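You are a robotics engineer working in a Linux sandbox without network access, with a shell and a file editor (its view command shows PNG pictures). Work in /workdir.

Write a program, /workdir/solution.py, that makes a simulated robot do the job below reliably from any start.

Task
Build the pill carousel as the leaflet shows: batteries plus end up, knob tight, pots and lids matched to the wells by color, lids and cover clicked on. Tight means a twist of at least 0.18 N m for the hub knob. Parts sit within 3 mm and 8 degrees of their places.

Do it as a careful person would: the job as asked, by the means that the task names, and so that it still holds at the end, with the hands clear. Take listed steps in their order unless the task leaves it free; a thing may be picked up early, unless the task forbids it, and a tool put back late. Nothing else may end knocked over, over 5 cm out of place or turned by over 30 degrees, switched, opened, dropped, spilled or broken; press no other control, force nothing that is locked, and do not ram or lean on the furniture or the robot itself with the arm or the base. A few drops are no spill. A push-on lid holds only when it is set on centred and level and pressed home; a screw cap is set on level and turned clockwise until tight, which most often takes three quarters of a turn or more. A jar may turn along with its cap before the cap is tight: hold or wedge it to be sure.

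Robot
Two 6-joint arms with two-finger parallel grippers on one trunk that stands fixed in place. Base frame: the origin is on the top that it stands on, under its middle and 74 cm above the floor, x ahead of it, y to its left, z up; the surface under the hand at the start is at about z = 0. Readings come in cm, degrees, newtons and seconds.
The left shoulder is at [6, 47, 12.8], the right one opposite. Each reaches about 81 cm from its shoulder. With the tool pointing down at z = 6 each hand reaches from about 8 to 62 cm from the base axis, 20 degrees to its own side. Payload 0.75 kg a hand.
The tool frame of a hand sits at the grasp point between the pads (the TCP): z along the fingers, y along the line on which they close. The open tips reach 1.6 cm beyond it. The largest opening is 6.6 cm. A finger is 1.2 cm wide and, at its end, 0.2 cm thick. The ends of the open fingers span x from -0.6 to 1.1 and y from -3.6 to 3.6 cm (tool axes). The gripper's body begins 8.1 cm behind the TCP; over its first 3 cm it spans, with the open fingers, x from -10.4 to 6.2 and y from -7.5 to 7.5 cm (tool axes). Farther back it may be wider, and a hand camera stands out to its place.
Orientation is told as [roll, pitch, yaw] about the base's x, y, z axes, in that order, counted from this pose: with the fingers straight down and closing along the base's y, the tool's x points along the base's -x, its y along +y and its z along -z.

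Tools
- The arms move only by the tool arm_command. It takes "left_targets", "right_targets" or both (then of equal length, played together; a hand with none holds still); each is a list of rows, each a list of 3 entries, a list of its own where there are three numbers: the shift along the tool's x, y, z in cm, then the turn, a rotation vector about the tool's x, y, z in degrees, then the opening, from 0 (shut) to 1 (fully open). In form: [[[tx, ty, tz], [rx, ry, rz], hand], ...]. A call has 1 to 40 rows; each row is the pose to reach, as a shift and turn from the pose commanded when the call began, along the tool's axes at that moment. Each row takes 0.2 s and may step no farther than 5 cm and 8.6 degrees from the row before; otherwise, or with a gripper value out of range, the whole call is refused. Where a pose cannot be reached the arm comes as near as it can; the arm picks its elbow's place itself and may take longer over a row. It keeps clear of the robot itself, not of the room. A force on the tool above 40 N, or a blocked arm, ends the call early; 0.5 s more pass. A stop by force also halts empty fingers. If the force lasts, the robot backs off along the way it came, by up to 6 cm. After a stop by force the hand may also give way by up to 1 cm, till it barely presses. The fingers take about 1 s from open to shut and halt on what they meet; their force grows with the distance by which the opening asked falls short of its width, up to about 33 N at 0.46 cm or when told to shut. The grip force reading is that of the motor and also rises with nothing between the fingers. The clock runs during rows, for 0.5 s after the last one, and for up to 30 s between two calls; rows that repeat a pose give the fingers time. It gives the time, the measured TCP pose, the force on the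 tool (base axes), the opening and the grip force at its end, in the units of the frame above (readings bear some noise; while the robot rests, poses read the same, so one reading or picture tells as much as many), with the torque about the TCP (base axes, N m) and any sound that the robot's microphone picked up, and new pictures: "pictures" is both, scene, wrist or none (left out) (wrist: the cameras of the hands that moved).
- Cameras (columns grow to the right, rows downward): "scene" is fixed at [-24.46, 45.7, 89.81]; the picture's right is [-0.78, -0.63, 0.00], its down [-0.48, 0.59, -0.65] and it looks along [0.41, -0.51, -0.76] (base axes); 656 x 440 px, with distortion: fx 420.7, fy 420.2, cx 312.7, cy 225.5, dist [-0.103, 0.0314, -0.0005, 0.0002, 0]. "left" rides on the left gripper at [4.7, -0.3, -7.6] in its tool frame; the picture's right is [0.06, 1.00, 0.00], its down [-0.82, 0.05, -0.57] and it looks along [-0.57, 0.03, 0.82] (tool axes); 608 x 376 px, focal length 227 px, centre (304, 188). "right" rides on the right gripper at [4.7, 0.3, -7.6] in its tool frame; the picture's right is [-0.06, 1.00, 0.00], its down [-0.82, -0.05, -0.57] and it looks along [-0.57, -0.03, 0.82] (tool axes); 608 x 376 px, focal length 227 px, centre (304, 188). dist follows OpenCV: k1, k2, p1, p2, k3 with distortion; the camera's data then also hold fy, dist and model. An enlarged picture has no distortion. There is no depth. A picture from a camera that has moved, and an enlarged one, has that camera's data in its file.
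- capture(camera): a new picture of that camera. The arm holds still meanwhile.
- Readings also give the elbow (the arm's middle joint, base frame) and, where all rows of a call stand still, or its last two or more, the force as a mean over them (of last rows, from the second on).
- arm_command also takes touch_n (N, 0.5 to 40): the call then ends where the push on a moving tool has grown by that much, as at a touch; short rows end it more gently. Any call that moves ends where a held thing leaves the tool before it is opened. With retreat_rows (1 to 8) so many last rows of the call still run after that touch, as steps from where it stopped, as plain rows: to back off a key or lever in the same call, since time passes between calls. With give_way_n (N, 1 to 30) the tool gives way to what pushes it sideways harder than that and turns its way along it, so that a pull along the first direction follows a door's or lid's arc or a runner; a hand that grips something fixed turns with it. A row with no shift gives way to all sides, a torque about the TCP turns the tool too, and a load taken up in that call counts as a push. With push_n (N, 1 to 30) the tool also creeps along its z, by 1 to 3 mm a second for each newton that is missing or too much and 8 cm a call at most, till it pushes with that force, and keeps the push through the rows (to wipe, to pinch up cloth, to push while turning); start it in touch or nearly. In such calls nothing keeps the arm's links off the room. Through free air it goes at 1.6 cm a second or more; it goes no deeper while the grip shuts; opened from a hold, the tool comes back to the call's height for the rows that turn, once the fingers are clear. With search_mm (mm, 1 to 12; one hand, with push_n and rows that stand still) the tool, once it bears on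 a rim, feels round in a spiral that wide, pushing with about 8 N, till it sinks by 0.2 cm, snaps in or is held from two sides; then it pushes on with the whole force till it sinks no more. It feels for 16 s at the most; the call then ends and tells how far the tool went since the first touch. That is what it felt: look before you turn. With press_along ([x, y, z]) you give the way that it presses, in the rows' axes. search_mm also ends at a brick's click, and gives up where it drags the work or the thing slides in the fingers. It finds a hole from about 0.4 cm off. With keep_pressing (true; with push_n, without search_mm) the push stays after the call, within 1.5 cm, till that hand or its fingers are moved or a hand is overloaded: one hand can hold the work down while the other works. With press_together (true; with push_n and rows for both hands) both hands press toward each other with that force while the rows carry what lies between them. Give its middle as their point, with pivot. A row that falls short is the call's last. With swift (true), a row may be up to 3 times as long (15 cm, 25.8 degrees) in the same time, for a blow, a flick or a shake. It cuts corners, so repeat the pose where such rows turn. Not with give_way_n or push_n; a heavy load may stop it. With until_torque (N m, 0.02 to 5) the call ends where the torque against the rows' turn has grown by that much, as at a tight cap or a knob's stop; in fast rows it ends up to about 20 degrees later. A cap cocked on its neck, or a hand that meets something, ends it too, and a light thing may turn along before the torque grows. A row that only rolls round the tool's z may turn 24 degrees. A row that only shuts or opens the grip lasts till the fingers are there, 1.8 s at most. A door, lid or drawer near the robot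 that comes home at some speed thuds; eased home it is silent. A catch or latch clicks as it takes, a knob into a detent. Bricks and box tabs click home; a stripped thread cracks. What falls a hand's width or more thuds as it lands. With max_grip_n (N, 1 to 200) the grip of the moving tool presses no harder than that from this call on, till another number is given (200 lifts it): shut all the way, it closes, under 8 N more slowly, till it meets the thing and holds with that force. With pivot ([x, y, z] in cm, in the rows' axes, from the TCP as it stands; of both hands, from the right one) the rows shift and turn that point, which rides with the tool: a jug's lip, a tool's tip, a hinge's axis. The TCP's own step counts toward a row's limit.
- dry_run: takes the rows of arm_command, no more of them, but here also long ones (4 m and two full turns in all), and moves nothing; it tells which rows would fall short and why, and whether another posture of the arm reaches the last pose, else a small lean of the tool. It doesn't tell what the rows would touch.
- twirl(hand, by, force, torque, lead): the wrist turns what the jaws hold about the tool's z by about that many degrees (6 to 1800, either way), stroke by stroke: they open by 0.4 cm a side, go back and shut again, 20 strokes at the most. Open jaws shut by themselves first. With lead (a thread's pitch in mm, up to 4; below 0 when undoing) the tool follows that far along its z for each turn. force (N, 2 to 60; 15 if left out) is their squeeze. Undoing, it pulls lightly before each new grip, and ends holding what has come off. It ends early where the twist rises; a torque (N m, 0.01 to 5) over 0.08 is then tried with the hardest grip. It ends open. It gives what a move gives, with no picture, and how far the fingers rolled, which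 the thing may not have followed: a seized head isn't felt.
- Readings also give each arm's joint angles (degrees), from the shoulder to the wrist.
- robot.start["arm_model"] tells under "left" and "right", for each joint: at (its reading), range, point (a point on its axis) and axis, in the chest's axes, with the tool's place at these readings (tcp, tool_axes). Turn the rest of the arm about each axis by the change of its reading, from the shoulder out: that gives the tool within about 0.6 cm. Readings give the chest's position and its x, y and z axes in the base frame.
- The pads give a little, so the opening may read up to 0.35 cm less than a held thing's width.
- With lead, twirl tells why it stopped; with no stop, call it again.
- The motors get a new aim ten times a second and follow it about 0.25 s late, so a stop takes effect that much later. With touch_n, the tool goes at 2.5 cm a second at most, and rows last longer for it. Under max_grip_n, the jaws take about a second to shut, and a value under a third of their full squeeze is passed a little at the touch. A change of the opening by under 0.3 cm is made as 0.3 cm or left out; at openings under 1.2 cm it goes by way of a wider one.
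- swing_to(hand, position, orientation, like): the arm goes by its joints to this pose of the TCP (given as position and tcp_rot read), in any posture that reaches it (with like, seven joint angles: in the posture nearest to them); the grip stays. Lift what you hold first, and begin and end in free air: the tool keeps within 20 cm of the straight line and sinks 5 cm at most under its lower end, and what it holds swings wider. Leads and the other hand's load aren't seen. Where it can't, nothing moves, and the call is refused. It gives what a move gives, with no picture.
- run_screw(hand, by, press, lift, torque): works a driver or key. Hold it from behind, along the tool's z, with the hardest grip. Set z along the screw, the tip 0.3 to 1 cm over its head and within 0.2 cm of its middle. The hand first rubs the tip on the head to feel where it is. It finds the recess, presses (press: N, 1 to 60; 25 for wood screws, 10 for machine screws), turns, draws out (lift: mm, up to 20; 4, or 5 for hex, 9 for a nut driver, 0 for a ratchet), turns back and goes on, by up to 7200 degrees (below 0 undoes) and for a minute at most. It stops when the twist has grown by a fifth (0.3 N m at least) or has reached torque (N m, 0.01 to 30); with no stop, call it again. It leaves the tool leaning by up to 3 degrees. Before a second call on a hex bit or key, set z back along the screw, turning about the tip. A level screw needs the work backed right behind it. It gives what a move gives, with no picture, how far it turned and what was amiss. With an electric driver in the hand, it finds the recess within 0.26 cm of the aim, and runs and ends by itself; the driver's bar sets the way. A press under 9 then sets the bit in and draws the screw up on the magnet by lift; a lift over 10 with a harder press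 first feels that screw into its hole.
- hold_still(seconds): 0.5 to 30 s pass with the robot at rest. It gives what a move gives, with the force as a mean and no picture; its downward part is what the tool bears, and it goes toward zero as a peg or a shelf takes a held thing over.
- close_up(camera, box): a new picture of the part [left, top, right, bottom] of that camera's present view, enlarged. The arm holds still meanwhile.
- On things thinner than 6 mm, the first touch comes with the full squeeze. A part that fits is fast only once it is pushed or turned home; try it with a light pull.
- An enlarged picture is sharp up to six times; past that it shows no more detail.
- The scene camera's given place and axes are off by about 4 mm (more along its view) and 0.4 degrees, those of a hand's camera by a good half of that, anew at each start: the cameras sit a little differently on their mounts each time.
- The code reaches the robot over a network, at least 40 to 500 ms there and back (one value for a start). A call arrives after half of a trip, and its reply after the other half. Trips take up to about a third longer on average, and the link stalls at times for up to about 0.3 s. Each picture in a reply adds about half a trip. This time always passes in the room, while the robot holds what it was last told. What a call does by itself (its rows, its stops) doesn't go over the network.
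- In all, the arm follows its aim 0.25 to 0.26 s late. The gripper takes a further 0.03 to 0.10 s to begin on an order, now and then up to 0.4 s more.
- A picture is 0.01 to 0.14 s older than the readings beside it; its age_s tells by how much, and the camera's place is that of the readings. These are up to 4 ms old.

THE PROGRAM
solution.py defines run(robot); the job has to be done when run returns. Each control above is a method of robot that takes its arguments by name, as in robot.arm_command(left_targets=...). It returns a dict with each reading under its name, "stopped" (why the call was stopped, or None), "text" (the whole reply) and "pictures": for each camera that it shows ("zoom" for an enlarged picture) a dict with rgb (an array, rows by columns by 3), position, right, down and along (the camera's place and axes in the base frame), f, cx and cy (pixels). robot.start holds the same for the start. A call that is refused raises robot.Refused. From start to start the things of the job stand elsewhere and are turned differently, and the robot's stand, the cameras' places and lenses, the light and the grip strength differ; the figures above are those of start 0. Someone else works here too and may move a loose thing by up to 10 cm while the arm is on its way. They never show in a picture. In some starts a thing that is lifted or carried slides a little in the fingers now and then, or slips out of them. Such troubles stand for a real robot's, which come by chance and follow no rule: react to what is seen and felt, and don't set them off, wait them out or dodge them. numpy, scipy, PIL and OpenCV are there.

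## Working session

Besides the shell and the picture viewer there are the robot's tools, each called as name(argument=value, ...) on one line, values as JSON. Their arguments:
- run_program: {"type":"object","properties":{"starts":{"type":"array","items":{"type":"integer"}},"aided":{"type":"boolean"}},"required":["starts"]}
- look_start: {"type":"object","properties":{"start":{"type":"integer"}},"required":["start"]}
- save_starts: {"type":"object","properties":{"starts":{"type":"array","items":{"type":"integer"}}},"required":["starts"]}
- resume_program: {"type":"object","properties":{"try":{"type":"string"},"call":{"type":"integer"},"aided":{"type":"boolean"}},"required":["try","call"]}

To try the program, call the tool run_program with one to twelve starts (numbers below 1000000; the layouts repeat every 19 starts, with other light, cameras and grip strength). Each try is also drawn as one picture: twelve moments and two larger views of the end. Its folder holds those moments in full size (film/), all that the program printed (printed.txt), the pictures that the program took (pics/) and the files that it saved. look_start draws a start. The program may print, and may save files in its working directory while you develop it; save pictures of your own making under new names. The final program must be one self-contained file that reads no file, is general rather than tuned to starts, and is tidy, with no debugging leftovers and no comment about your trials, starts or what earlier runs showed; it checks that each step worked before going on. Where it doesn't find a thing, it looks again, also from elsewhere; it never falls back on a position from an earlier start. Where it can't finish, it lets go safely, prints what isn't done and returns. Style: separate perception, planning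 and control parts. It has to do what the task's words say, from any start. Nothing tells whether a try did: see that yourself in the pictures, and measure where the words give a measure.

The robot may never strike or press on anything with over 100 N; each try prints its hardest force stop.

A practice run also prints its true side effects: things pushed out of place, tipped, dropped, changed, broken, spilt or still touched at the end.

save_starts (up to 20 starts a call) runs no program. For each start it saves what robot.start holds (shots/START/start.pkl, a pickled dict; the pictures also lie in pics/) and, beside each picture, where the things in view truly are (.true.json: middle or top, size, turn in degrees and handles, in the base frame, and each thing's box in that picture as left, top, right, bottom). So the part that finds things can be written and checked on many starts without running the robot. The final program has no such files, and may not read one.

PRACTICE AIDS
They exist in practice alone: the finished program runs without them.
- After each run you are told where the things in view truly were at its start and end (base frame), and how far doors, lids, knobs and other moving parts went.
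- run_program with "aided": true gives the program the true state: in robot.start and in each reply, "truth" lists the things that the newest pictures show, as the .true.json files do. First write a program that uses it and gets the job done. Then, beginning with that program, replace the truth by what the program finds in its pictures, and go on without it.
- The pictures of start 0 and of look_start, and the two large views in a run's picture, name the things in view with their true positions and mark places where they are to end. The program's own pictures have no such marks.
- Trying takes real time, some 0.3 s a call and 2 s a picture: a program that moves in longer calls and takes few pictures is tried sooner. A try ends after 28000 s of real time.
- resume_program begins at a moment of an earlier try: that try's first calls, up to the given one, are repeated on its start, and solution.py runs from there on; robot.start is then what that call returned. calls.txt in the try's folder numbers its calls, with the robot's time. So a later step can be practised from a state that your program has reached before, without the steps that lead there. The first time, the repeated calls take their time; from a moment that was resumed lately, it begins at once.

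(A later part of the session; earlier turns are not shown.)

run_program(starts=[163,164,165,166,167,168,169,170,174,175])

```text
start 163: the program ran to its end; ended at 1532 s after 724 calls; force stops 0; side effects: none; picture: runs/050_start163/film.png
truly, at the start (base frame, cm): carousel base middle [31.4, 7.8, 3.5], turned -79.0 degrees; battery middle [24.0, 59.2, 2.5], turned -108.0 degrees; battery middle [21.3, 30.9, 2.5], turned 89.0 degrees; pill pot middle [23.7, -12.5, 1.7], turned 113.0 degrees; pill pot middle [17.1, -33.2, 1.7], turned -1.0 degrees; pill pot middle [26.9, -30.7, 1.7], turned -75.0 degrees; pill pot middle [7.0, -20.3, 1.7], turned -60.0 degrees; pill pot middle [29.8, -24.4, 1.7], turned -99.0 degrees; pill pot middle [15.2, -23.6, 1.7], turned -29.0 degrees; pill pot middle [31.2, -13.0, 1.7], turned 162.0 degrees; brass bushing middle [34.3, 28.0, 1.9], turned 62.0 degrees; day wheel middle [49.4, 41.1, 1.8], turned -177.0 degrees; pill pot lid middle [35.0, -36.2, 0.6], turned 85.0 degrees; pill pot lid middle [55.6, -20.5, 0.6], turned -105.0 degrees; pill pot lid middle [41.0, -11.8, 0.6], turned -88.0 degrees; pill pot lid middle [38.5, -29.4, 0.6], turned -79.0 degrees
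truly, at the end (base frame, cm): carousel base middle [31.2, 8.2, 3.5], turned -78.0 degrees; battery middle [32.8, -2.1, 4.9], turned 71.0 degrees; pill pot middle [25.7, 10.4, 4.5], turned 124.0 degrees; pill pot middle [32.3, 17.8, 4.5], turned -21.0 degrees; pill pot middle [37.2, 15.3, 4.5], turned -20.0 degrees; pill pot middle [38.2, 9.8, 4.5], turned -90.0 degrees; pill pot middle [34.5, 5.6, 4.5], turned -5.0 degrees; pill pot middle [29.0, 5.8, 4.5], turned -171.0 degrees; brass bushing middle [32.0, 11.6, 4.3], turned 43.0 degrees; day wheel middle [32.1, 11.5, 4.2], turned -80.0 degrees; pill pot lid middle [25.7, 10.4, 5.9], turned 142.0 degrees; pill pot lid middle [27.3, 15.8, 5.9], turned -171.0 degrees; pill pot lid middle [32.3, 17.8, 5.9], turned -4.0 degrees; pill pot lid middle [37.2, 15.3, 5.9], turned -8.0 degrees; pill pot lid middle [38.2, 9.8, 5.9], turned 12.0 degrees; pill pot lid middle [34.5, 5.6, 5.9], turned 92.0 degrees
The carousel is built.

start 164: the program ran to its end; ended at 1661 s after 704 calls; force stops 0; side effects: none; picture: runs/050_start164/film.png
truly, at the start (base frame, cm): carousel base middle [32.5, 5.9, 3.5], turned -90.0 degrees; battery middle [21.2, 48.5, 2.5], turned -117.0 degrees; battery middle [13.4, 29.1, 2.5], turned 0.0 degrees; pill pot middle [9.1, -1.8, 1.7], turned 54.0 degrees; pill pot middle [26.7, -38.5, 1.7], turned 148.0 degrees; pill pot middle [31.9, -30.8, 1.7], turned -97.0 degrees; pill pot middle [13.4, -23.0, 1.7], turned -93.0 degrees; pill pot middle [22.3, -13.4, 1.7], turned -90.0 degrees; pill pot middle [25.8, -24.4, 1.7], turned -95.0 degrees; pill pot middle [30.3, -15.3, 1.7], turned 100.0 degrees; brass bushing middle [22.4, 37.9, 1.9], turned 62.0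 degrees; day wheel middle [39.5, 34.3, 1.8], turned -61.0 degrees; pill pot lid middle [42.9, -38.6, 0.6], turned -30.0 degrees; pill pot lid middle [62.6, -18.9, 0.6], turned 156.0 degrees; pill pot lid middle [47.4, -13.1, 0.6], turned 118.0 degrees; pill pot lid middle [39.5, -30.1, 0.6], turned -77.0 degrees
truly, at the end (base frame, cm): carousel base middle [32.5, 5.9, 3.5], turned -90.0 degrees; pill pot middle [35.3, 15.2, 4.5], turned -52.0 degrees; pill pot middle [39.8, 11.8, 4.5], turned -46.0 degrees; pill pot middle [39.8, 6.2, 4.5], turned -76.0 degrees; pill pot middle [35.5, 2.7, 4.5], turned -61.0 degrees; pill pot middle [30.2, 3.8, 4.5], turned 133.0 degrees; day wheel middle [34.0, 9.0, 4.2], turned -89.0 degrees; pill pot lid middle [27.6, 8.8, 5.9], turned 17.0 degrees; pill pot lid middle [30.0, 13.9, 5.9], turned 38.0 degrees; pill pot lid middle [35.3, 15.2, 5.9], turned -149.0 degrees; pill pot lid middle [39.8, 11.8, 5.9], turned -13.0 degrees; pill pot lid middle [39.8, 6.2, 5.9], turned -60.0 degrees; pill pot lid middle [35.5, 2.7, 5.9], turned 13.0 degrees; pill pot lid middle [30.2, 3.8, 5.9], turned -15.0 degrees; battery cover middle [34.0, -4.6, 5.7], turned 90.0 degrees; hub knob middle [34.0, 9.0, 7.1], turned -70.0 degrees
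Setback with the wheel: the wheel is not where it was.
Setback with the green lid: the green lid has slid in the fingers.
The carousel is built.

start 165: the program ran to its end; ended at 1328 s after 584 calls; force stops 0; side effects: none; picture: runs/050_start165/film.png
truly, at the start (base frame, cm): carousel base middle [34.1, -5.6, 3.5], turned 9.0 degrees; battery middle [18.1, 31.5, 2.5], turned 86.0 degrees; battery middle [19.6, 17.1, 2.5], turned -78.0 degrees; pill pot middle [18.9, -31.3, 1.7], turned 22.0 degrees; pill pot middle [19.2, -55.8, 1.7], turned 146.0 degrees; pill pot middle [31.3, -41.8, 1.7], turned 116.0 degrees; pill pot middle [23.2, -37.5, 1.7], turned -85.0 degrees; pill pot middle [29.3, -32.1, 1.7], turned -93.0 degrees; pill pot middle [5.3, -29.9, 1.7], turned 40.0 degrees; pill pot middle [30.1, -26.2, 1.7], turned -91.0 degrees; brass bushing middle [23.4, -22.0, 1.9], turned -88.0 degrees; day wheel middle [40.4, 24.6, 1.8], turned -69.0 degrees; pill pot lid middle [40.6, -53.4, 0.6], turned 113.0 degrees; pill pot lid middle [55.3, -34.8, 0.6], turned -88.0 degrees; pill pot lid middle [37.0, -23.4, 0.6], turned -91.0 degrees; pill pot lid middle [39.2, -42.0, 0.6], turned -78.0 degrees
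truly, at the end (base frame, cm): carousel base middle [34.1, -5.6, 3.5], turned 9.0 degrees; pill pot middle [31.7, -10.9, 4.5], turned 105.0 degrees; pill pot middle [26.5, -9.2, 4.5], turned 91.0 degrees; pill pot middle [24.6, -3.9, 4.5], turned 126.0 degrees; pill pot middle [27.4, 0.9, 4.5], turned -46.0 degrees; pill pot middle [32.9, 1.6, 4.5], turned -131.0 degrees; pill pot middle [36.9, -2.4, 4.5], turned -10.0 degrees; pill pot middle [36.4, -7.9, 4.5], turned -110.0 degrees; day wheel middle [30.9, -4.5, 4.2], turned 8.0 degrees; pill pot lid middle [31.7, -10.9, 5.9], turned 106.0 degrees; pill pot lid middle [26.5, -9.2, 5.9], turned -35.0 degrees; pill pot lid middle [24.6, -3.9, 5.9], turned -52.0 degrees; pill pot lid middle [27.4, 0.9, 5.9], turned -25.0 degrees; pill pot lid middle [32.9, 1.6, 6.1], turned -98.0 degrees; pill pot lid middle [36.9, -2.4, 5.9], turned -69.0 degrees; pill pot lid middle [36.4, -7.9, 5.9], turned -27.0 degrees
Setback with the orange pot: the orange pot has slid in the fingers.
The carousel is built.

start 166: the program ran to its end; ended at 1391 s after 663 calls; force stops 0; side effects: none; picture: runs/050_start166/film.png
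truly, at the start (base frame, cm): carousel base middle [29.9, 5.8, 3.5], turned -90.0 degrees; battery middle [22.2, 50.5, 2.5], turned -150.0 degrees; battery middle [45.0, 58.6, 2.5], turned -163.0 degrees; pill pot middle [10.2, -4.4, 1.7], turned 109.0 degrees; pill pot middle [23.6, -38.1, 1.7], turned 170.0 degrees; pill pot middle [26.2, -31.2, 1.7], turned -91.0 degrees; pill pot middle [6.7, -18.6, 1.7], turned -30.0 degrees; pill pot middle [28.3, -20.4, 1.7], turned -65.0 degrees; pill pot middle [15.1, -20.4, 1.7], turned -161.0 degrees; pill pot middle [21.3, -12.6, 1.7], turned 166.0 degrees; brass bushing middle [17.1, 26.7, 1.9], turned -146.0 degrees; day wheel middle [40.8, 33.4, 1.8], turned -78.0 degrees; pill pot lid middle [42.1, -37.2, 0.6], turned 169.0 degrees; pill pot lid middle [54.6, -21.4, 0.6], turned -94.0 degrees; pill pot lid middle [37.3, -13.7, 0.6], turned -115.0 degrees; pill pot lid middle [33.4, -31.9, 0.6], turned -85.0 degrees
truly, at the end (base frame, cm): carousel base middle [29.9, 5.8, 3.5], turned -90.0 degrees; pill pot middle [25.0, 8.9, 4.5], turned 35.0 degrees; pill pot middle [27.4, 14.0, 4.5], turned -100.0 degrees; pill pot middle [32.8, 15.2, 4.5], turned -45.0 degrees; pill pot middle [37.2, 11.8, 4.5], turned 15.0 degrees; pill pot middle [37.1, 6.2, 4.5], turned -53.0 degrees; pill pot middle [32.8, 2.6, 4.5], turned -116.0 degrees; pill pot middle [27.4, 3.9, 4.5], turned -180.0 degrees; day wheel middle [31.4, 8.9, 4.2], turned -90.0 degrees; pill pot lid middle [25.0, 8.9, 5.9], turned -129.0 degrees; pill pot lid middle [27.4, 14.0, 5.9], turned 26.0 degrees; pill pot lid middle [32.8, 15.2, 5.9], turned -69.0 degrees; pill pot lid middle [37.2, 11.8, 5.9], turned -24.0 degrees; pill pot lid middle [37.1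, 6.2, 5.9], turned -86.0 degrees; pill pot lid middle [32.8, 2.6, 5.9], turned -7.0 degrees; pill pot lid middle [27.4, 3.9, 5.9], turned 21.0 degrees
The carousel is built.

start 167: the program ran to its end; ended at 1576 s after 695 calls; force stops 0; side effects: none; picture: runs/050_start167/film.png
truly, at the start (base frame, cm): carousel base middle [28.2, 9.4, 3.5], turned -90.0 degrees; battery middle [15.6, 56.1, 2.5], turned 102.0 degrees; battery middle [10.5, 33.9, 2.5], turned 132.0 degrees; pill pot middle [11.2, -4.5, 1.7], turned 140.0 degrees; pill pot middle [10.7, -27.0, 1.7], turned -7.0 degrees; pill pot middle [27.4, -26.0, 1.7], turned -75.0 degrees; pill pot middle [8.1, -19.6, 1.7], turned 64.0 degrees; pill pot middle [22.2, -12.5, 1.7], turned -67.0 degrees; pill pot middle [15.2, -12.3, 1.7], turned -2.0 degrees; pill pot middle [30.6, -14.0, 1.7], turned -11.0 degrees; brass bushing middle [12.5, 26.9, 1.9], turned -78.0 degrees; day wheel middle [35.2, 40.2, 1.8], turned -69.0 degrees; pill pot lid middle [21.6, -36.6, 0.6], turned 0.0 degrees; pill pot lid middle [52.0, -15.9, 0.6], turned -126.0 degrees; pill pot lid middle [40.3, -9.8, 0.6], turned -92.0 degrees; pill pot lid middle [38.4, -27.0, 0.6], turned -77.0 degrees
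truly, at the end (base frame, cm): carousel base middle [28.1, 9.5, 3.5], turned -90.0 degrees; pill pot middle [23.3, 12.7, 4.5], turned 78.0 degrees; pill pot middle [31.3, 18.7, 4.5], turned -46.0 degrees; pill pot middle [35.4, 15.2, 4.5], turned 93.0 degrees; pill pot middle [35.4, 9.7, 4.5], turned 82.0 degrees; pill pot middle [30.9, 6.3, 4.5], turned 27.0 degrees; pill pot middle [25.5, 7.5, 4.5], turned 18.0 degrees; day wheel middle [29.6, 12.5, 4.2], turned -91.0 degrees; pill pot lid middle [23.3, 12.7, 5.9], turned 28.0 degrees; pill pot lid middle [25.8, 17.6, 5.9], turned -22.0 degrees; pill pot lid middle [31.3, 18.7, 5.9], turned -64.0 degrees; pill pot lid middle [35.4, 15.2, 5.9], turned -18.0 degrees; pill pot lid middle [35.4, 9.7, 5.9], turned -79.0 degrees; pill pot lid middle [30.9, 6.3, 5.9], turned -96.0 degrees; pill pot lid middle [25.5, 7.5, 5.9], turned 5.0 degrees; battery cover middle [29.7, -1.0, 5.7], turned 90.0 degrees
Setback with the battery: the battery is not where it was.
Setback with the knob: the left arm fell short.
Setback with the knob: the left arm fell short.
The carousel is built.

start 168: the program ran to its end; ended at 1533 s after 754 calls; force stops 0; side effects: none; picture: runs/050_start168/film.png
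truly, at the start (base frame, cm): carousel base middle [27.7, 12.0, 3.5], turned -90.0 degrees; battery middle [7.8, 19.6, 2.5], turned 159.0 degrees; battery middle [11.3, 33.6, 1.3], turned 3.0 degrees; pill pot middle [10.2, -1.9, 1.7], turned 41.0 degrees; pill pot middle [4.7, -29.8, 1.7], turned -31.0 degrees; pill pot middle [24.5, -30.0, 1.7], turned -73.0 degrees; pill pot middle [16.6, -32.8, 1.7], turned 131.0 degrees; pill pot middle [25.7, -19.8, 1.7], turned -112.0 degrees; pill pot middle [10.1, -17.5, 1.7], turned 144.0 degrees; pill pot middle [19.0, -6.3, 1.7], turned -178.0 degrees; brass bushing middle [10.5, 11.5, 1.9], turned -152.0 degrees; day wheel middle [43.5, 57.3, 1.8], turned -89.0 degrees; pill pot lid middle [34.2, -31.8, 0.6], turned -99.0 degrees; pill pot lid middle [40.8, -18.1, 0.6], turned -103.0 degrees; pill pot lid middle [31.4, -8.1, 0.6], turned -68.0 degrees; pill pot lid middle [33.5, -24.6, 0.6], turned -84.0 degrees
truly, at the end (base frame, cm): carousel base middle [27.6, 12.2, 3.5], turned -90.0 degrees; pill pot middle [22.7, 15.4, 4.5], turned -51.0 degrees; pill pot middle [25.3, 20.4, 4.5], turned -2.0 degrees; pill pot middle [30.7, 21.5, 4.5], turned -27.0 degrees; pill pot middle [34.9, 18.0, 4.5], turned -139.0 degrees; pill pot middle [34.8, 12.4, 4.5], turned -126.0 degrees; pill pot middle [30.4, 9.1, 4.5], turned 159.0 degrees; pill pot middle [25.0, 10.3, 4.5], turned 165.0 degrees; day wheel middle [29.1, 15.3, 4.2], turned -91.0 degrees; pill pot lid middle [22.7, 15.4, 5.9], turned -71.0 degrees; pill pot lid middle [25.3, 20.4, 5.9], turned -30.0 degrees; pill pot lid middle [30.7, 21.5, 5.9], turned -9.0 degrees; pill pot lid middle [34.9, 18.0, 5.9], turned -40.0 degrees; pill pot lid middle [34.8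, 12.4, 5.9], turned -176.0 degrees; pill pot lid middle [30.4, 9.1, 5.9], turned -109.0 degrees; pill pot lid middle [25.0, 10.3, 5.9], turned 21.0 degrees
Setback with the green pot: the green pot is not where it was.
The carousel is built.

start 169: the program ran to its end; ended at 1481 s after 715 calls; force stops 0; side effects: none; picture: runs/050_start169/film.png
truly, at the start (base frame, cm): carousel base middle [32.5, 5.9, 3.5], turned -90.0 degrees; battery middle [18.4, 47.1, 2.5], turned -157.0 degrees; pill pot middle [16.6, -0.2, 1.7], turned 3.0 degrees; pill pot middle [6.8, -30.8, 1.7], turned 141.0 degrees; pill pot middle [22.5, -29.3, 1.7], turned 41.0 degrees; pill pot middle [6.1, -19.8, 1.7], turned 131.0 degrees; pill pot middle [27.4, -17.8, 1.7], turned 102.0 degrees; pill pot middle [10.4, -8.9, 1.7], turned -105.0 degrees; pill pot middle [21.6, -12.6, 1.7], turned 93.0 degrees; brass bushing middle [48.6, 8.2, 1.9], turned -150.0 degrees; day wheel middle [39.2, 34.1, 1.8], turned -70.0 degrees; pill pot lid middle [27.3, -38.3, 0.6], turned -164.0 degrees; pill pot lid middle [54.0, -21.3, 0.6], turned -101.0 degrees; pill pot lid middle [40.0, -14.9, 0.6], turned -100.0 degrees; pill pot lid middle [37.1, -32.0, 0.6], turned -67.0 degrees; pill pot lid middle [48.1, -12.4, 0.6], turned 147.0 degrees
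truly, at the end (base frame, cm): carousel base middle [32.5, 5.9, 3.5], turned -90.0 degrees; pill pot middle [27.6, 9.2, 4.5], turned -61.0 degrees; pill pot middle [30.2, 14.1, 4.5], turned -161.0 degrees; pill pot middle [35.6, 15.2, 4.5], turned 100.0 degrees; pill pot middle [39.9, 11.6, 4.5], turned -168.0 degrees; pill pot middle [39.7, 6.1, 4.5], turned 87.0 degrees; pill pot middle [35.3, 2.7, 4.5], turned -77.0 degrees; pill pot middle [29.9, 4.1, 4.5], turned 108.0 degrees; brass bushing middle [34.0, 9.1, 4.3], turned -165.0 degrees; day wheel middle [34.0, 9.0, 4.2], turned -91.0 degrees; pill pot lid middle [27.6, 9.2, 5.9], turned -107.0 degrees; pill pot lid middle [30.2, 14.1, 5.9], turned 3.0 degrees; pill pot lid middle [35.6, 15.2, 5.9], turned -10.0 degrees; pill pot lid middle [39.9, 11.6, 5.9], turned 7.0 degrees; pill pot lid middle [39.7, 6.1, 5.9], turned 131.0 degrees; pill pot lid middle [35.3, 2.7, 5.9], turned -13.0 degrees
Setback with the pink pot: the pink pot does not go home.
The carousel is built.

start 170: the program ran to its end; ended at 1233 s after 555 calls; force stops 0; side effects: none; picture: runs/050_start170/film.png
truly, at the start (base frame, cm): carousel base middle [27.7, -0.4, 3.5], turned 168.0 degrees; battery middle [21.6, 37.2, 2.5], turned 169.0 degrees; battery middle [9.2, 18.7, 2.5], turned 112.0 degrees; pill pot middle [6.6, -9.4, 1.7], turned 34.0 degrees; pill pot middle [30.7, -48.7, 1.7], turned -61.0 degrees; pill pot middle [20.5, -38.3, 1.7], turned 85.0 degrees; pill pot middle [25.1, -19.9, 1.7], turned -171.0 degrees; pill pot middle [28.1, -29.7, 1.7], turned -74.0 degrees; pill pot middle [17.2, -25.7, 1.7], turned 121.0 degrees; pill pot middle [31.2, -21.7, 1.7], turned -106.0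 degrees; brass bushing middle [33.6, 47.6, 1.9], turned 137.0 degrees; day wheel middle [41.0, 28.5, 1.8], turned -65.0 degrees; pill pot lid middle [38.6, -45.4, 0.6], turned 177.0 degrees; pill pot lid middle [55.8, -25.4, 0.6], turned 83.0 degrees; pill pot lid middle [40.4, -19.1, 0.6], turned -106.0 degrees; pill pot lid middle [32.1, -37.7, 0.6], turned -153.0 degrees
truly, at the end (base frame, cm): carousel base middle [27.6, 0.0, 3.5], turned 169.0 degrees; pill pot middle [31.4, 4.3, 4.5], turned 54.0 degrees; pill pot middle [36.0, 1.0, 4.5], turned 4.0 degrees; pill pot middle [36.3, -4.5, 4.5], turned 91.0 degrees; pill pot middle [32.1, -8.1, 4.5], turned -135.0 degrees; pill pot middle [24.0, -2.3, 4.5], turned 96.0 degrees; pill pot middle [26.1, 2.7, 4.5], turned 2.0 degrees; brass bushing middle [30.5, -2.1, 4.3], turned 79.0 degrees; day wheel middle [30.4, -2.0, 4.2], turned 170.0 degrees; pill pot lid middle [31.4, 4.2, 6.1], turned -73.0 degrees; pill pot lid middle [36.0, 1.0, 5.9], turned 180.0 degrees; pill pot lid middle [36.3, -4.5, 5.9], turned -85.0 degrees; pill pot lid middle [32.1, -8.1, 5.9], turned -147.0 degrees; pill pot lid middle [26.6, -7.2, 5.9], turned -101.0 degrees; pill pot lid middle [24.0, -2.3, 5.9], turned -155.0 degrees; pill pot lid middle [26.1, 2.7, 5.9], turned -2.0 degrees
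The carousel is built.

start 174: the program ran to its end; ended at 1404 s after 686 calls; force stops 0; side effects: none; picture: runs/050_start174/film.png
truly, at the start (base frame, cm): carousel base middle [35.6, 5.4, 3.5], turned -91.0 degrees; battery middle [19.2, 13.0, 2.5], turned 78.0 degrees; battery middle [21.8, 22.9, 2.5], turned -3.0 degrees; pill pot middle [10.3, -2.4, 1.7], turned -177.0 degrees; pill pot middle [28.9, -42.4, 1.7], turned 83.0 degrees; pill pot middle [23.6, -24.1, 1.7], turned -61.0 degrees; pill pot middle [11.0, -29.6, 1.7], turned 66.0 degrees; pill pot middle [30.3, -21.7, 1.7], turned -63.0 degrees; pill pot middle [21.5, -12.7, 1.7], turned -45.0 degrees; pill pot middle [28.6, -14.2, 1.7], turned 52.0 degrees; brass bushing middle [44.0, 50.3, 1.9], turned 170.0 degrees; day wheel middle [41.0, 33.5, 1.8], turned -65.0 degrees; pill pot lid middle [44.6, -43.1, 0.6], turned 154.0 degrees; pill pot lid middle [51.4, -23.5, 0.6], turned 93.0 degrees; pill pot lid middle [36.6, -13.1, 0.6], turned -110.0 degrees; pill pot lid middle [35.6, -31.0, 0.6], turned -61.0 degrees
truly, at the end (base frame, cm): carousel base middle [35.5, 5.5, 3.5], turned -91.0 degrees; battery middle [38.7, -5.0, 4.9], turned 17.0 degrees; battery middle [34.9, -4.9, 4.9], turned -4.0 degrees; pill pot middle [30.7, 8.8, 4.5], turned -105.0 degrees; pill pot middle [33.2, 13.8, 4.5], turned -174.0 degrees; pill pot middle [38.7, 14.9, 4.5], turned 13.0 degrees; pill pot middle [42.9, 11.3, 4.5], turned 108.0 degrees; pill pot middle [42.8, 5.7, 4.5], turned -65.0 degrees; pill pot middle [38.4, 2.3, 4.5], turned -18.0 degrees; pill pot middle [33.0, 3.7, 4.5], turned 65.0 degrees; day wheel middle [37.1, 8.7, 4.2], turned -91.0 degrees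; pill pot lid middle [30.7, 8.8, 5.9], turned -118.0 degrees; pill pot lid middle [33.2, 13.8, 5.9], turned -119.0 degrees; pill pot lid middle [38.7, 14.9, 5.9], turned -77.0 degrees; pill pot lid middle [42.9, 11.3, 5.9], turned 12.0 degrees; pill pot lid middle [42.8, 5.7, 5.9], turned -155.0 degrees
The carousel is built.

start 175: the program ran to its end; ended at 1521 s after 638 calls; force stops 0; side effects: none; picture: runs/050_start175/film.png
truly, at the start (base frame, cm): carousel base middle [24.4, 3.1, 3.5], turned -90.0 degrees; battery middle [22.9, 34.0, 2.5], turned -10.0 degrees; battery middle [35.6, 61.5, 2.5], turned -65.0 degrees; pill pot middle [16.7, -16.0, 1.7], turned 78.0 degrees; pill pot middle [6.0, -30.0, 1.7], turned 127.0 degrees; pill pot middle [29.3, -33.5, 1.7], turned 33.0 degrees; pill pot middle [12.1, -23.6, 1.7], turned 174.0 degrees; pill pot middle [26.4, -24.7, 1.7], turned 167.0 degrees; pill pot middle [19.2, -23.1, 1.7], turned 147.0 degrees; pill pot middle [31.0, -15.1, 1.7], turned -75.0 degrees; brass bushing middle [24.1, 40.5, 1.9], turned 17.0 degrees; day wheel middle [39.2, 33.7, 1.8], turned -76.0 degrees; pill pot lid middle [32.1, -45.8, 0.6], turned 95.0 degrees; pill pot lid middle [48.3, -21.6, 0.6], turned 115.0 degrees; pill pot lid middle [39.9, -15.0, 0.6], turned -98.0 degrees; pill pot lid middle [38.8, -33.7, 0.6], turned -58.0 degrees
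truly, at the end (base frame, cm): carousel base middle [24.4, 3.2, 3.5], turned -90.0 degrees; pill pot middle [19.4, 6.3, 4.5], turned 35.0 degrees; pill pot middle [21.8, 11.3, 4.5], turned 163.0 degrees; pill pot middle [31.5, 9.2, 4.5], turned 161.0 degrees; pill pot middle [31.6, 3.5, 4.5], turned 179.0 degrees; pill pot middle [27.3, 0.0, 4.5], turned -135.0 degrees; pill pot middle [21.9, 1.2, 4.5], turned -89.0 degrees; day wheel middle [25.8, 6.3, 4.2], turned -89.0 degrees; pill pot lid middle [19.4, 6.2, 6.1], turned -172.0 degrees; pill pot lid middle [21.8, 11.3, 5.9], turned 99.0 degrees; pill pot lid middle [27.2, 12.6, 5.9], turned -7.0 degrees; pill pot lid middle [31.5, 9.2, 5.9], turned 3.0 degrees; pill pot lid middle [31.6, 3.5, 5.9], turned -119.0 degrees; pill pot lid middle [27.3, 0.0, 5.9], turned -10.0 degrees; pill pot lid middle [21.9, 1.1, 6.1], turned 18.0 degrees; battery cover middle [25.9, -7.3, 5.7], turned -90.0 degrees
Setback with the orange pot: the orange pot is not where it was.
The carousel is built.
```

```bash
cd /workdir; ls runs/050_start163 runs/050_start163/film | head -50; mkdir -p bak/final_01; cp solution.py bak/final_01/
```

```text
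runs/050_start163:
calls.txt
film
film.png
pics
printed.txt
solution.py

runs/050_start163/film:
00_0s.png
01_45s.png
02_102s.png
03_183s.png
04_271s.png
05_376s.png
06_518s.png
07_724s.png
08_994s.png
09_1162s.png
10_1362s.png
11_1532s.png
```

View /workdir/runs/050_start174/film.png

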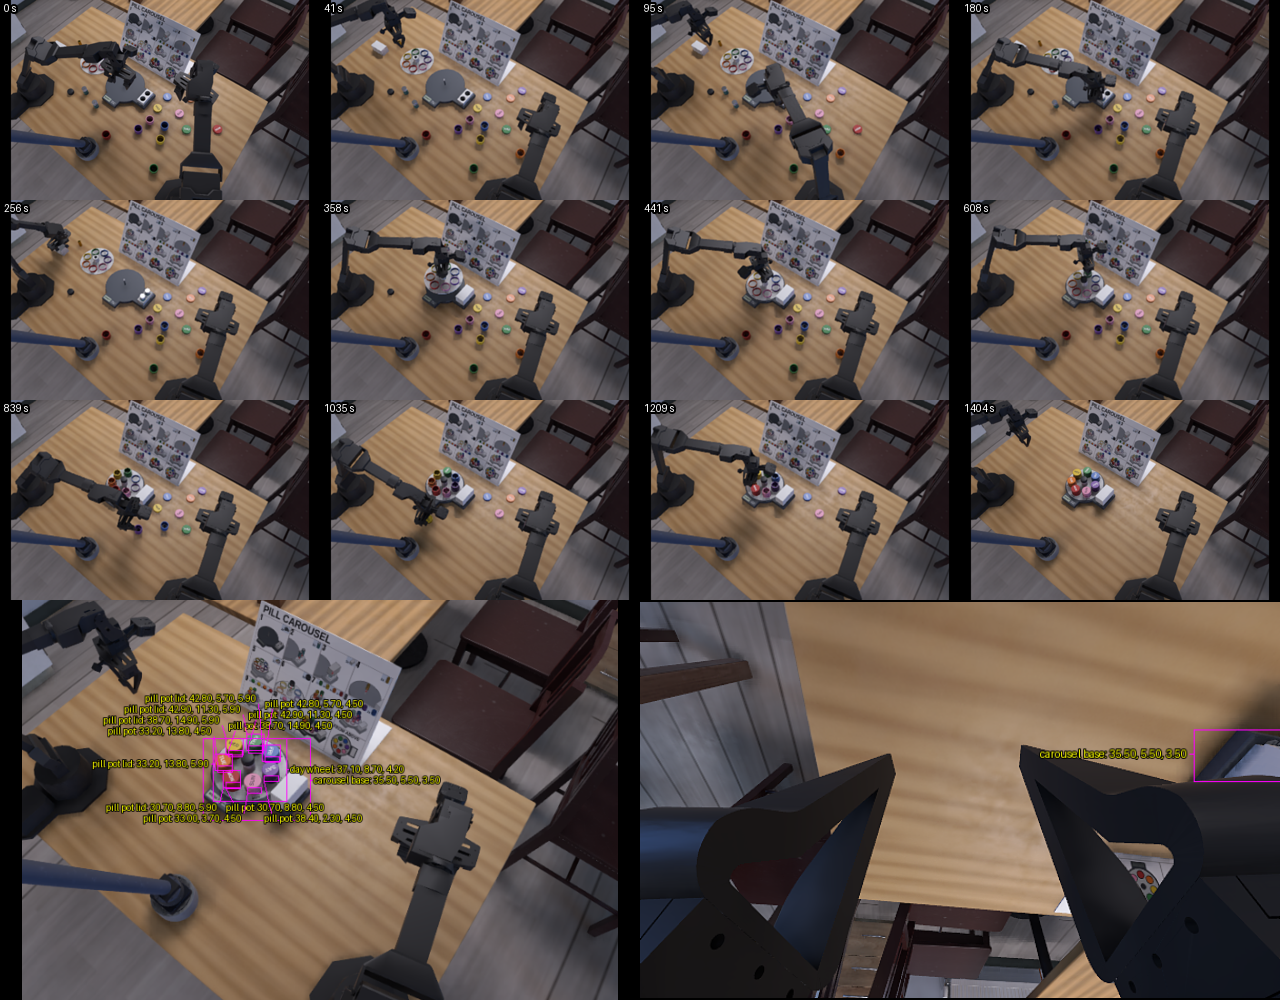

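```bash
cd /workdir; cat > /tmp/endm.py <<'EOF'
import sys,glob,json,cv2,numpy as np,os
pre=sys.argv[1]
tiles=[]
for d in sorted(glob.glob(f'/workdir/runs/{pre}_start*')):
    f=sorted(glob.glob(d+'/film/*.png'))[-1]
    im=cv2.imread(f)
    hsv=cv2.cvtColor(im,cv2.COLOR_BGR2HSV)
    h,w=im.shape[:2]
    # carousel: densest patch of saturated non-wood hues
    m=((hsv[...,1]>70)&(hsv[...,2]>90)&((hsv[...,0]>35)&(hsv[...,0]<170))).astype(np.float32)
    m[:int(h*.25)]=0;m[int(h*.62):]=0;m[:,:int(w*.25)]=0;m[:,int(w*.65):]=0
    b=cv2.GaussianBlur(m,(0,0),w/40)
    y,x=np.unravel_index(b.argmax(),b.shape)
    r=int(w*.11)
    t=cv2.resize(im[max(0,y-r):y+r,max(0,x-r):x+r],(400,400),interpolation=cv2.INTER_CUBIC)
    cv2.putText(t,d.split('start')[-1],(5,25),0,.8,(0,255,255),2)
    tiles.append(t)
while len(tiles)%4: tiles.append(np.zeros_like(tiles[0]))
cv2.imwrite('/workdir/view/end_'+pre+'.png',np.vstack([np.hstack(tiles[i:i+4]) for i in range(0,len(tiles),4)]))
print(im.shape)
EOF
python /tmp/endm.py 050; for d in runs/050_start*; do echo $d; grep -i -n "twirl" $d/calls.txt | tail -3; done | head -60
```

```text
(400, 640, 3)
runs/050_start163
runs/050_start164
runs/050_start165
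runs/050_start166
runs/050_start167
runs/050_start168
runs/050_start169
runs/050_start170
runs/050_start174
runs/050_start175
```

View /workdir/view/end_050.png

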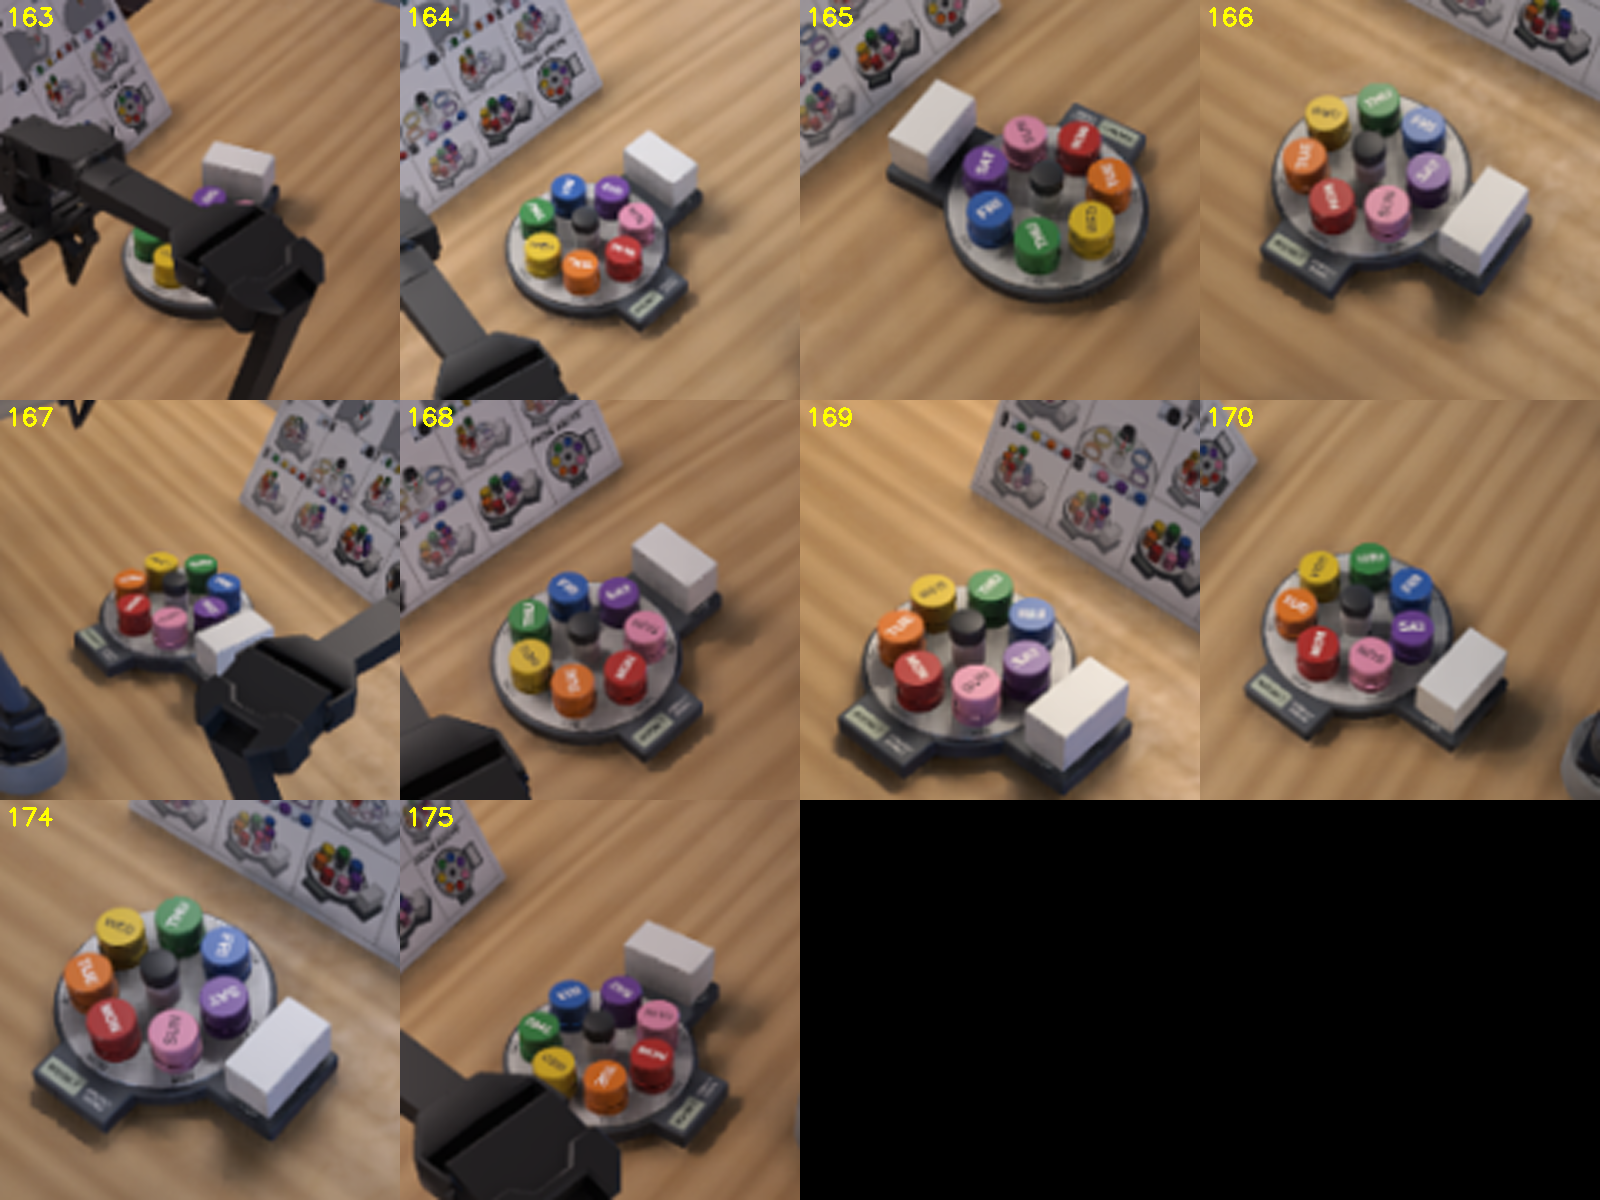

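```bash
cd /workdir; ls runs/050_start163/pics | tail -8; head -5 runs/050_start163/calls.txt | cut -c1-400; grep -c . runs/050_start163/calls.txt; grep -n "until_torque\|torque" runs/050_start163/calls.txt | tail -5 | cut -c1-500; grep -n "def tighten" -A75 src/i_job.py | head -170
```

```text
758_zoom.json
758_zoom.png
760_zoom.json
760_zoom.png
767_zoom.json
767_zoom.png
779_zoom.json
779_zoom.png
1 1.6 s arm_command
2 2.4 s swing_to
3 3.9 s arm_command
4 4.8 s swing_to
5 4.9 s close_up
724
370:    def tighten(self, seat):
371-        """Screw the knob down stroke by stroke with a light grip, then nip it up with a firm one."""
372-        arm, side, level, twist = self.arm, SIDES[self.move.hand], self.load_pose[2, 3], 0.0
373-        arm.press(self.foot, 2)
374-        for _ in range(13):
375-            begin = arm.joints[5]
376-            twist = 0.0 if twist < TWIST_SNUG and self.runs_freely() else self.nip_up()
377-            if twist > TWIST_ENOUGH:
378-                return
379-            level = max(level - THREAD_PITCH * abs(arm.joints[5] - begin) / 360, self.world.seat_pose(seat)[2, 3])
380-            arm.set_fingers(WIDEST)
381-            arm.roll(side * arm.joints[5] - 155, 23.5)
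382-            self.check_seat(seat, self.eyes.take(arm.hand, WIDE), 0.3)
383-            arm.slide(pose(pointing(tool_yaw(arm.tool)), [*self.world.seat_pose(seat)[:2, 3], level + self.foot[2]]))
384-            arm.set_fingers(0, max_grip_n=LIGHT_GRIP)
385-            if not self.fits_fingers(KNOB):
386-                raise Mishap('the knob has come off its pin')
387-        raise Trouble('the knob does not get tight')
388-
389-    def runs_freely(self):
390-        """Turn the knob as far as the wrist goes; tells whether it got there without meeting resistance."""
391-        arm = self.arm
392-        try:
393-            arm.roll(SIDES[arm.hand] * arm.joints[5] + 150, 18, until_torque=0.1, max_grip_n=LIGHT_GRIP)
394-        except Mishap:
395-            return False
396-        note('   stroke', 'z', self.load_pose[:3, 3], arm.reading('ft_torque'), arm.gap)  #dev
397-        arm.relax()
398-        return True
399-
400-    def nip_up(self):
401-        """Turn on in small steps; returns the twist that was reached, with the wrist's own friction in it."""
402-        arm, last, best = self.arm, 0.0, 0.0
403-        arm.roll(1.0, 1.0, max_grip_n=FIRM_GRIP)
404-        for _ in range(20):
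405-            if best < TWIST_WANTED and abs(arm.joints[5]) < 169 and self.fits_fingers(KNOB):
406-                arm.roll(2.0, 2.0)
407-                twist = arm.reading('ft_torque')[2]
408-                last, best = twist, max(best, (twist + last) / 2)
409-                note('   nip', arm.reading('ft_torque'), arm.joints[5] - joints_for(arm.hand, arm.aim)[5], arm.gap, self.link.sounds)  #dev
410-        return best
411-
412-    def insert(self, seat):
413-        part, world, arm = self.load, self.world, self.arm
414-        self.link.sounds = ''
415-        if not self.is_on_pin():
416-            self.approach(seat)
417-            self.enter(seat)
418-        goal = world.seat_pose(seat)
419-        if part.kind is KNOB:
420-            checkpoint(self, 'knob down')  #dev
421-            self.tighten(seat)
422-        elif part.kind is not LID:
423-            arm.slide(self.tool_for(goal, 0.15 if part.kind is COVER else -0.2), pace=0.45)
424-            if self.load_pose[2, 3] > goal[2, 3] + (0.9 if part.kind is COVER else 0.5):
425-                raise Mishap(f'the {part} does not go home')
426-        note('   HOME', part, self.load_pose[:3, 3] - goal[:3, 3])  #dev
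427-        self.let_go(goal, seat.carrier)
428-        if part.kind is not KNOB:
429-            self.confirm(part, seat)
430-        self.finish(part)
431-
432-    def finish(self, part):
433-        if part.kind in (COVER, LID) and not self.link.heard_click():
434-            self.click(part)
435-        part.state = 'fitted'
436-
437-    def confirm(self, part, seat):
438-        """See that a part sits in its seat, if need be from several sides."""
439-        world, hand = self.world, self.move.hand
440-        for swing in (0, 40, -80):
441-            if swing:
442-                self.go(hand, spun(shifted(self.arm.tool, 1.5 * UP), swing))
443-            view = self.look(hand, ball(part.kind, world.seat_pose(seat), 3))
444-            self.check_seat(seat, view, 0.1)
445-            frame = self.eyes.measure_seated(view, part)
```

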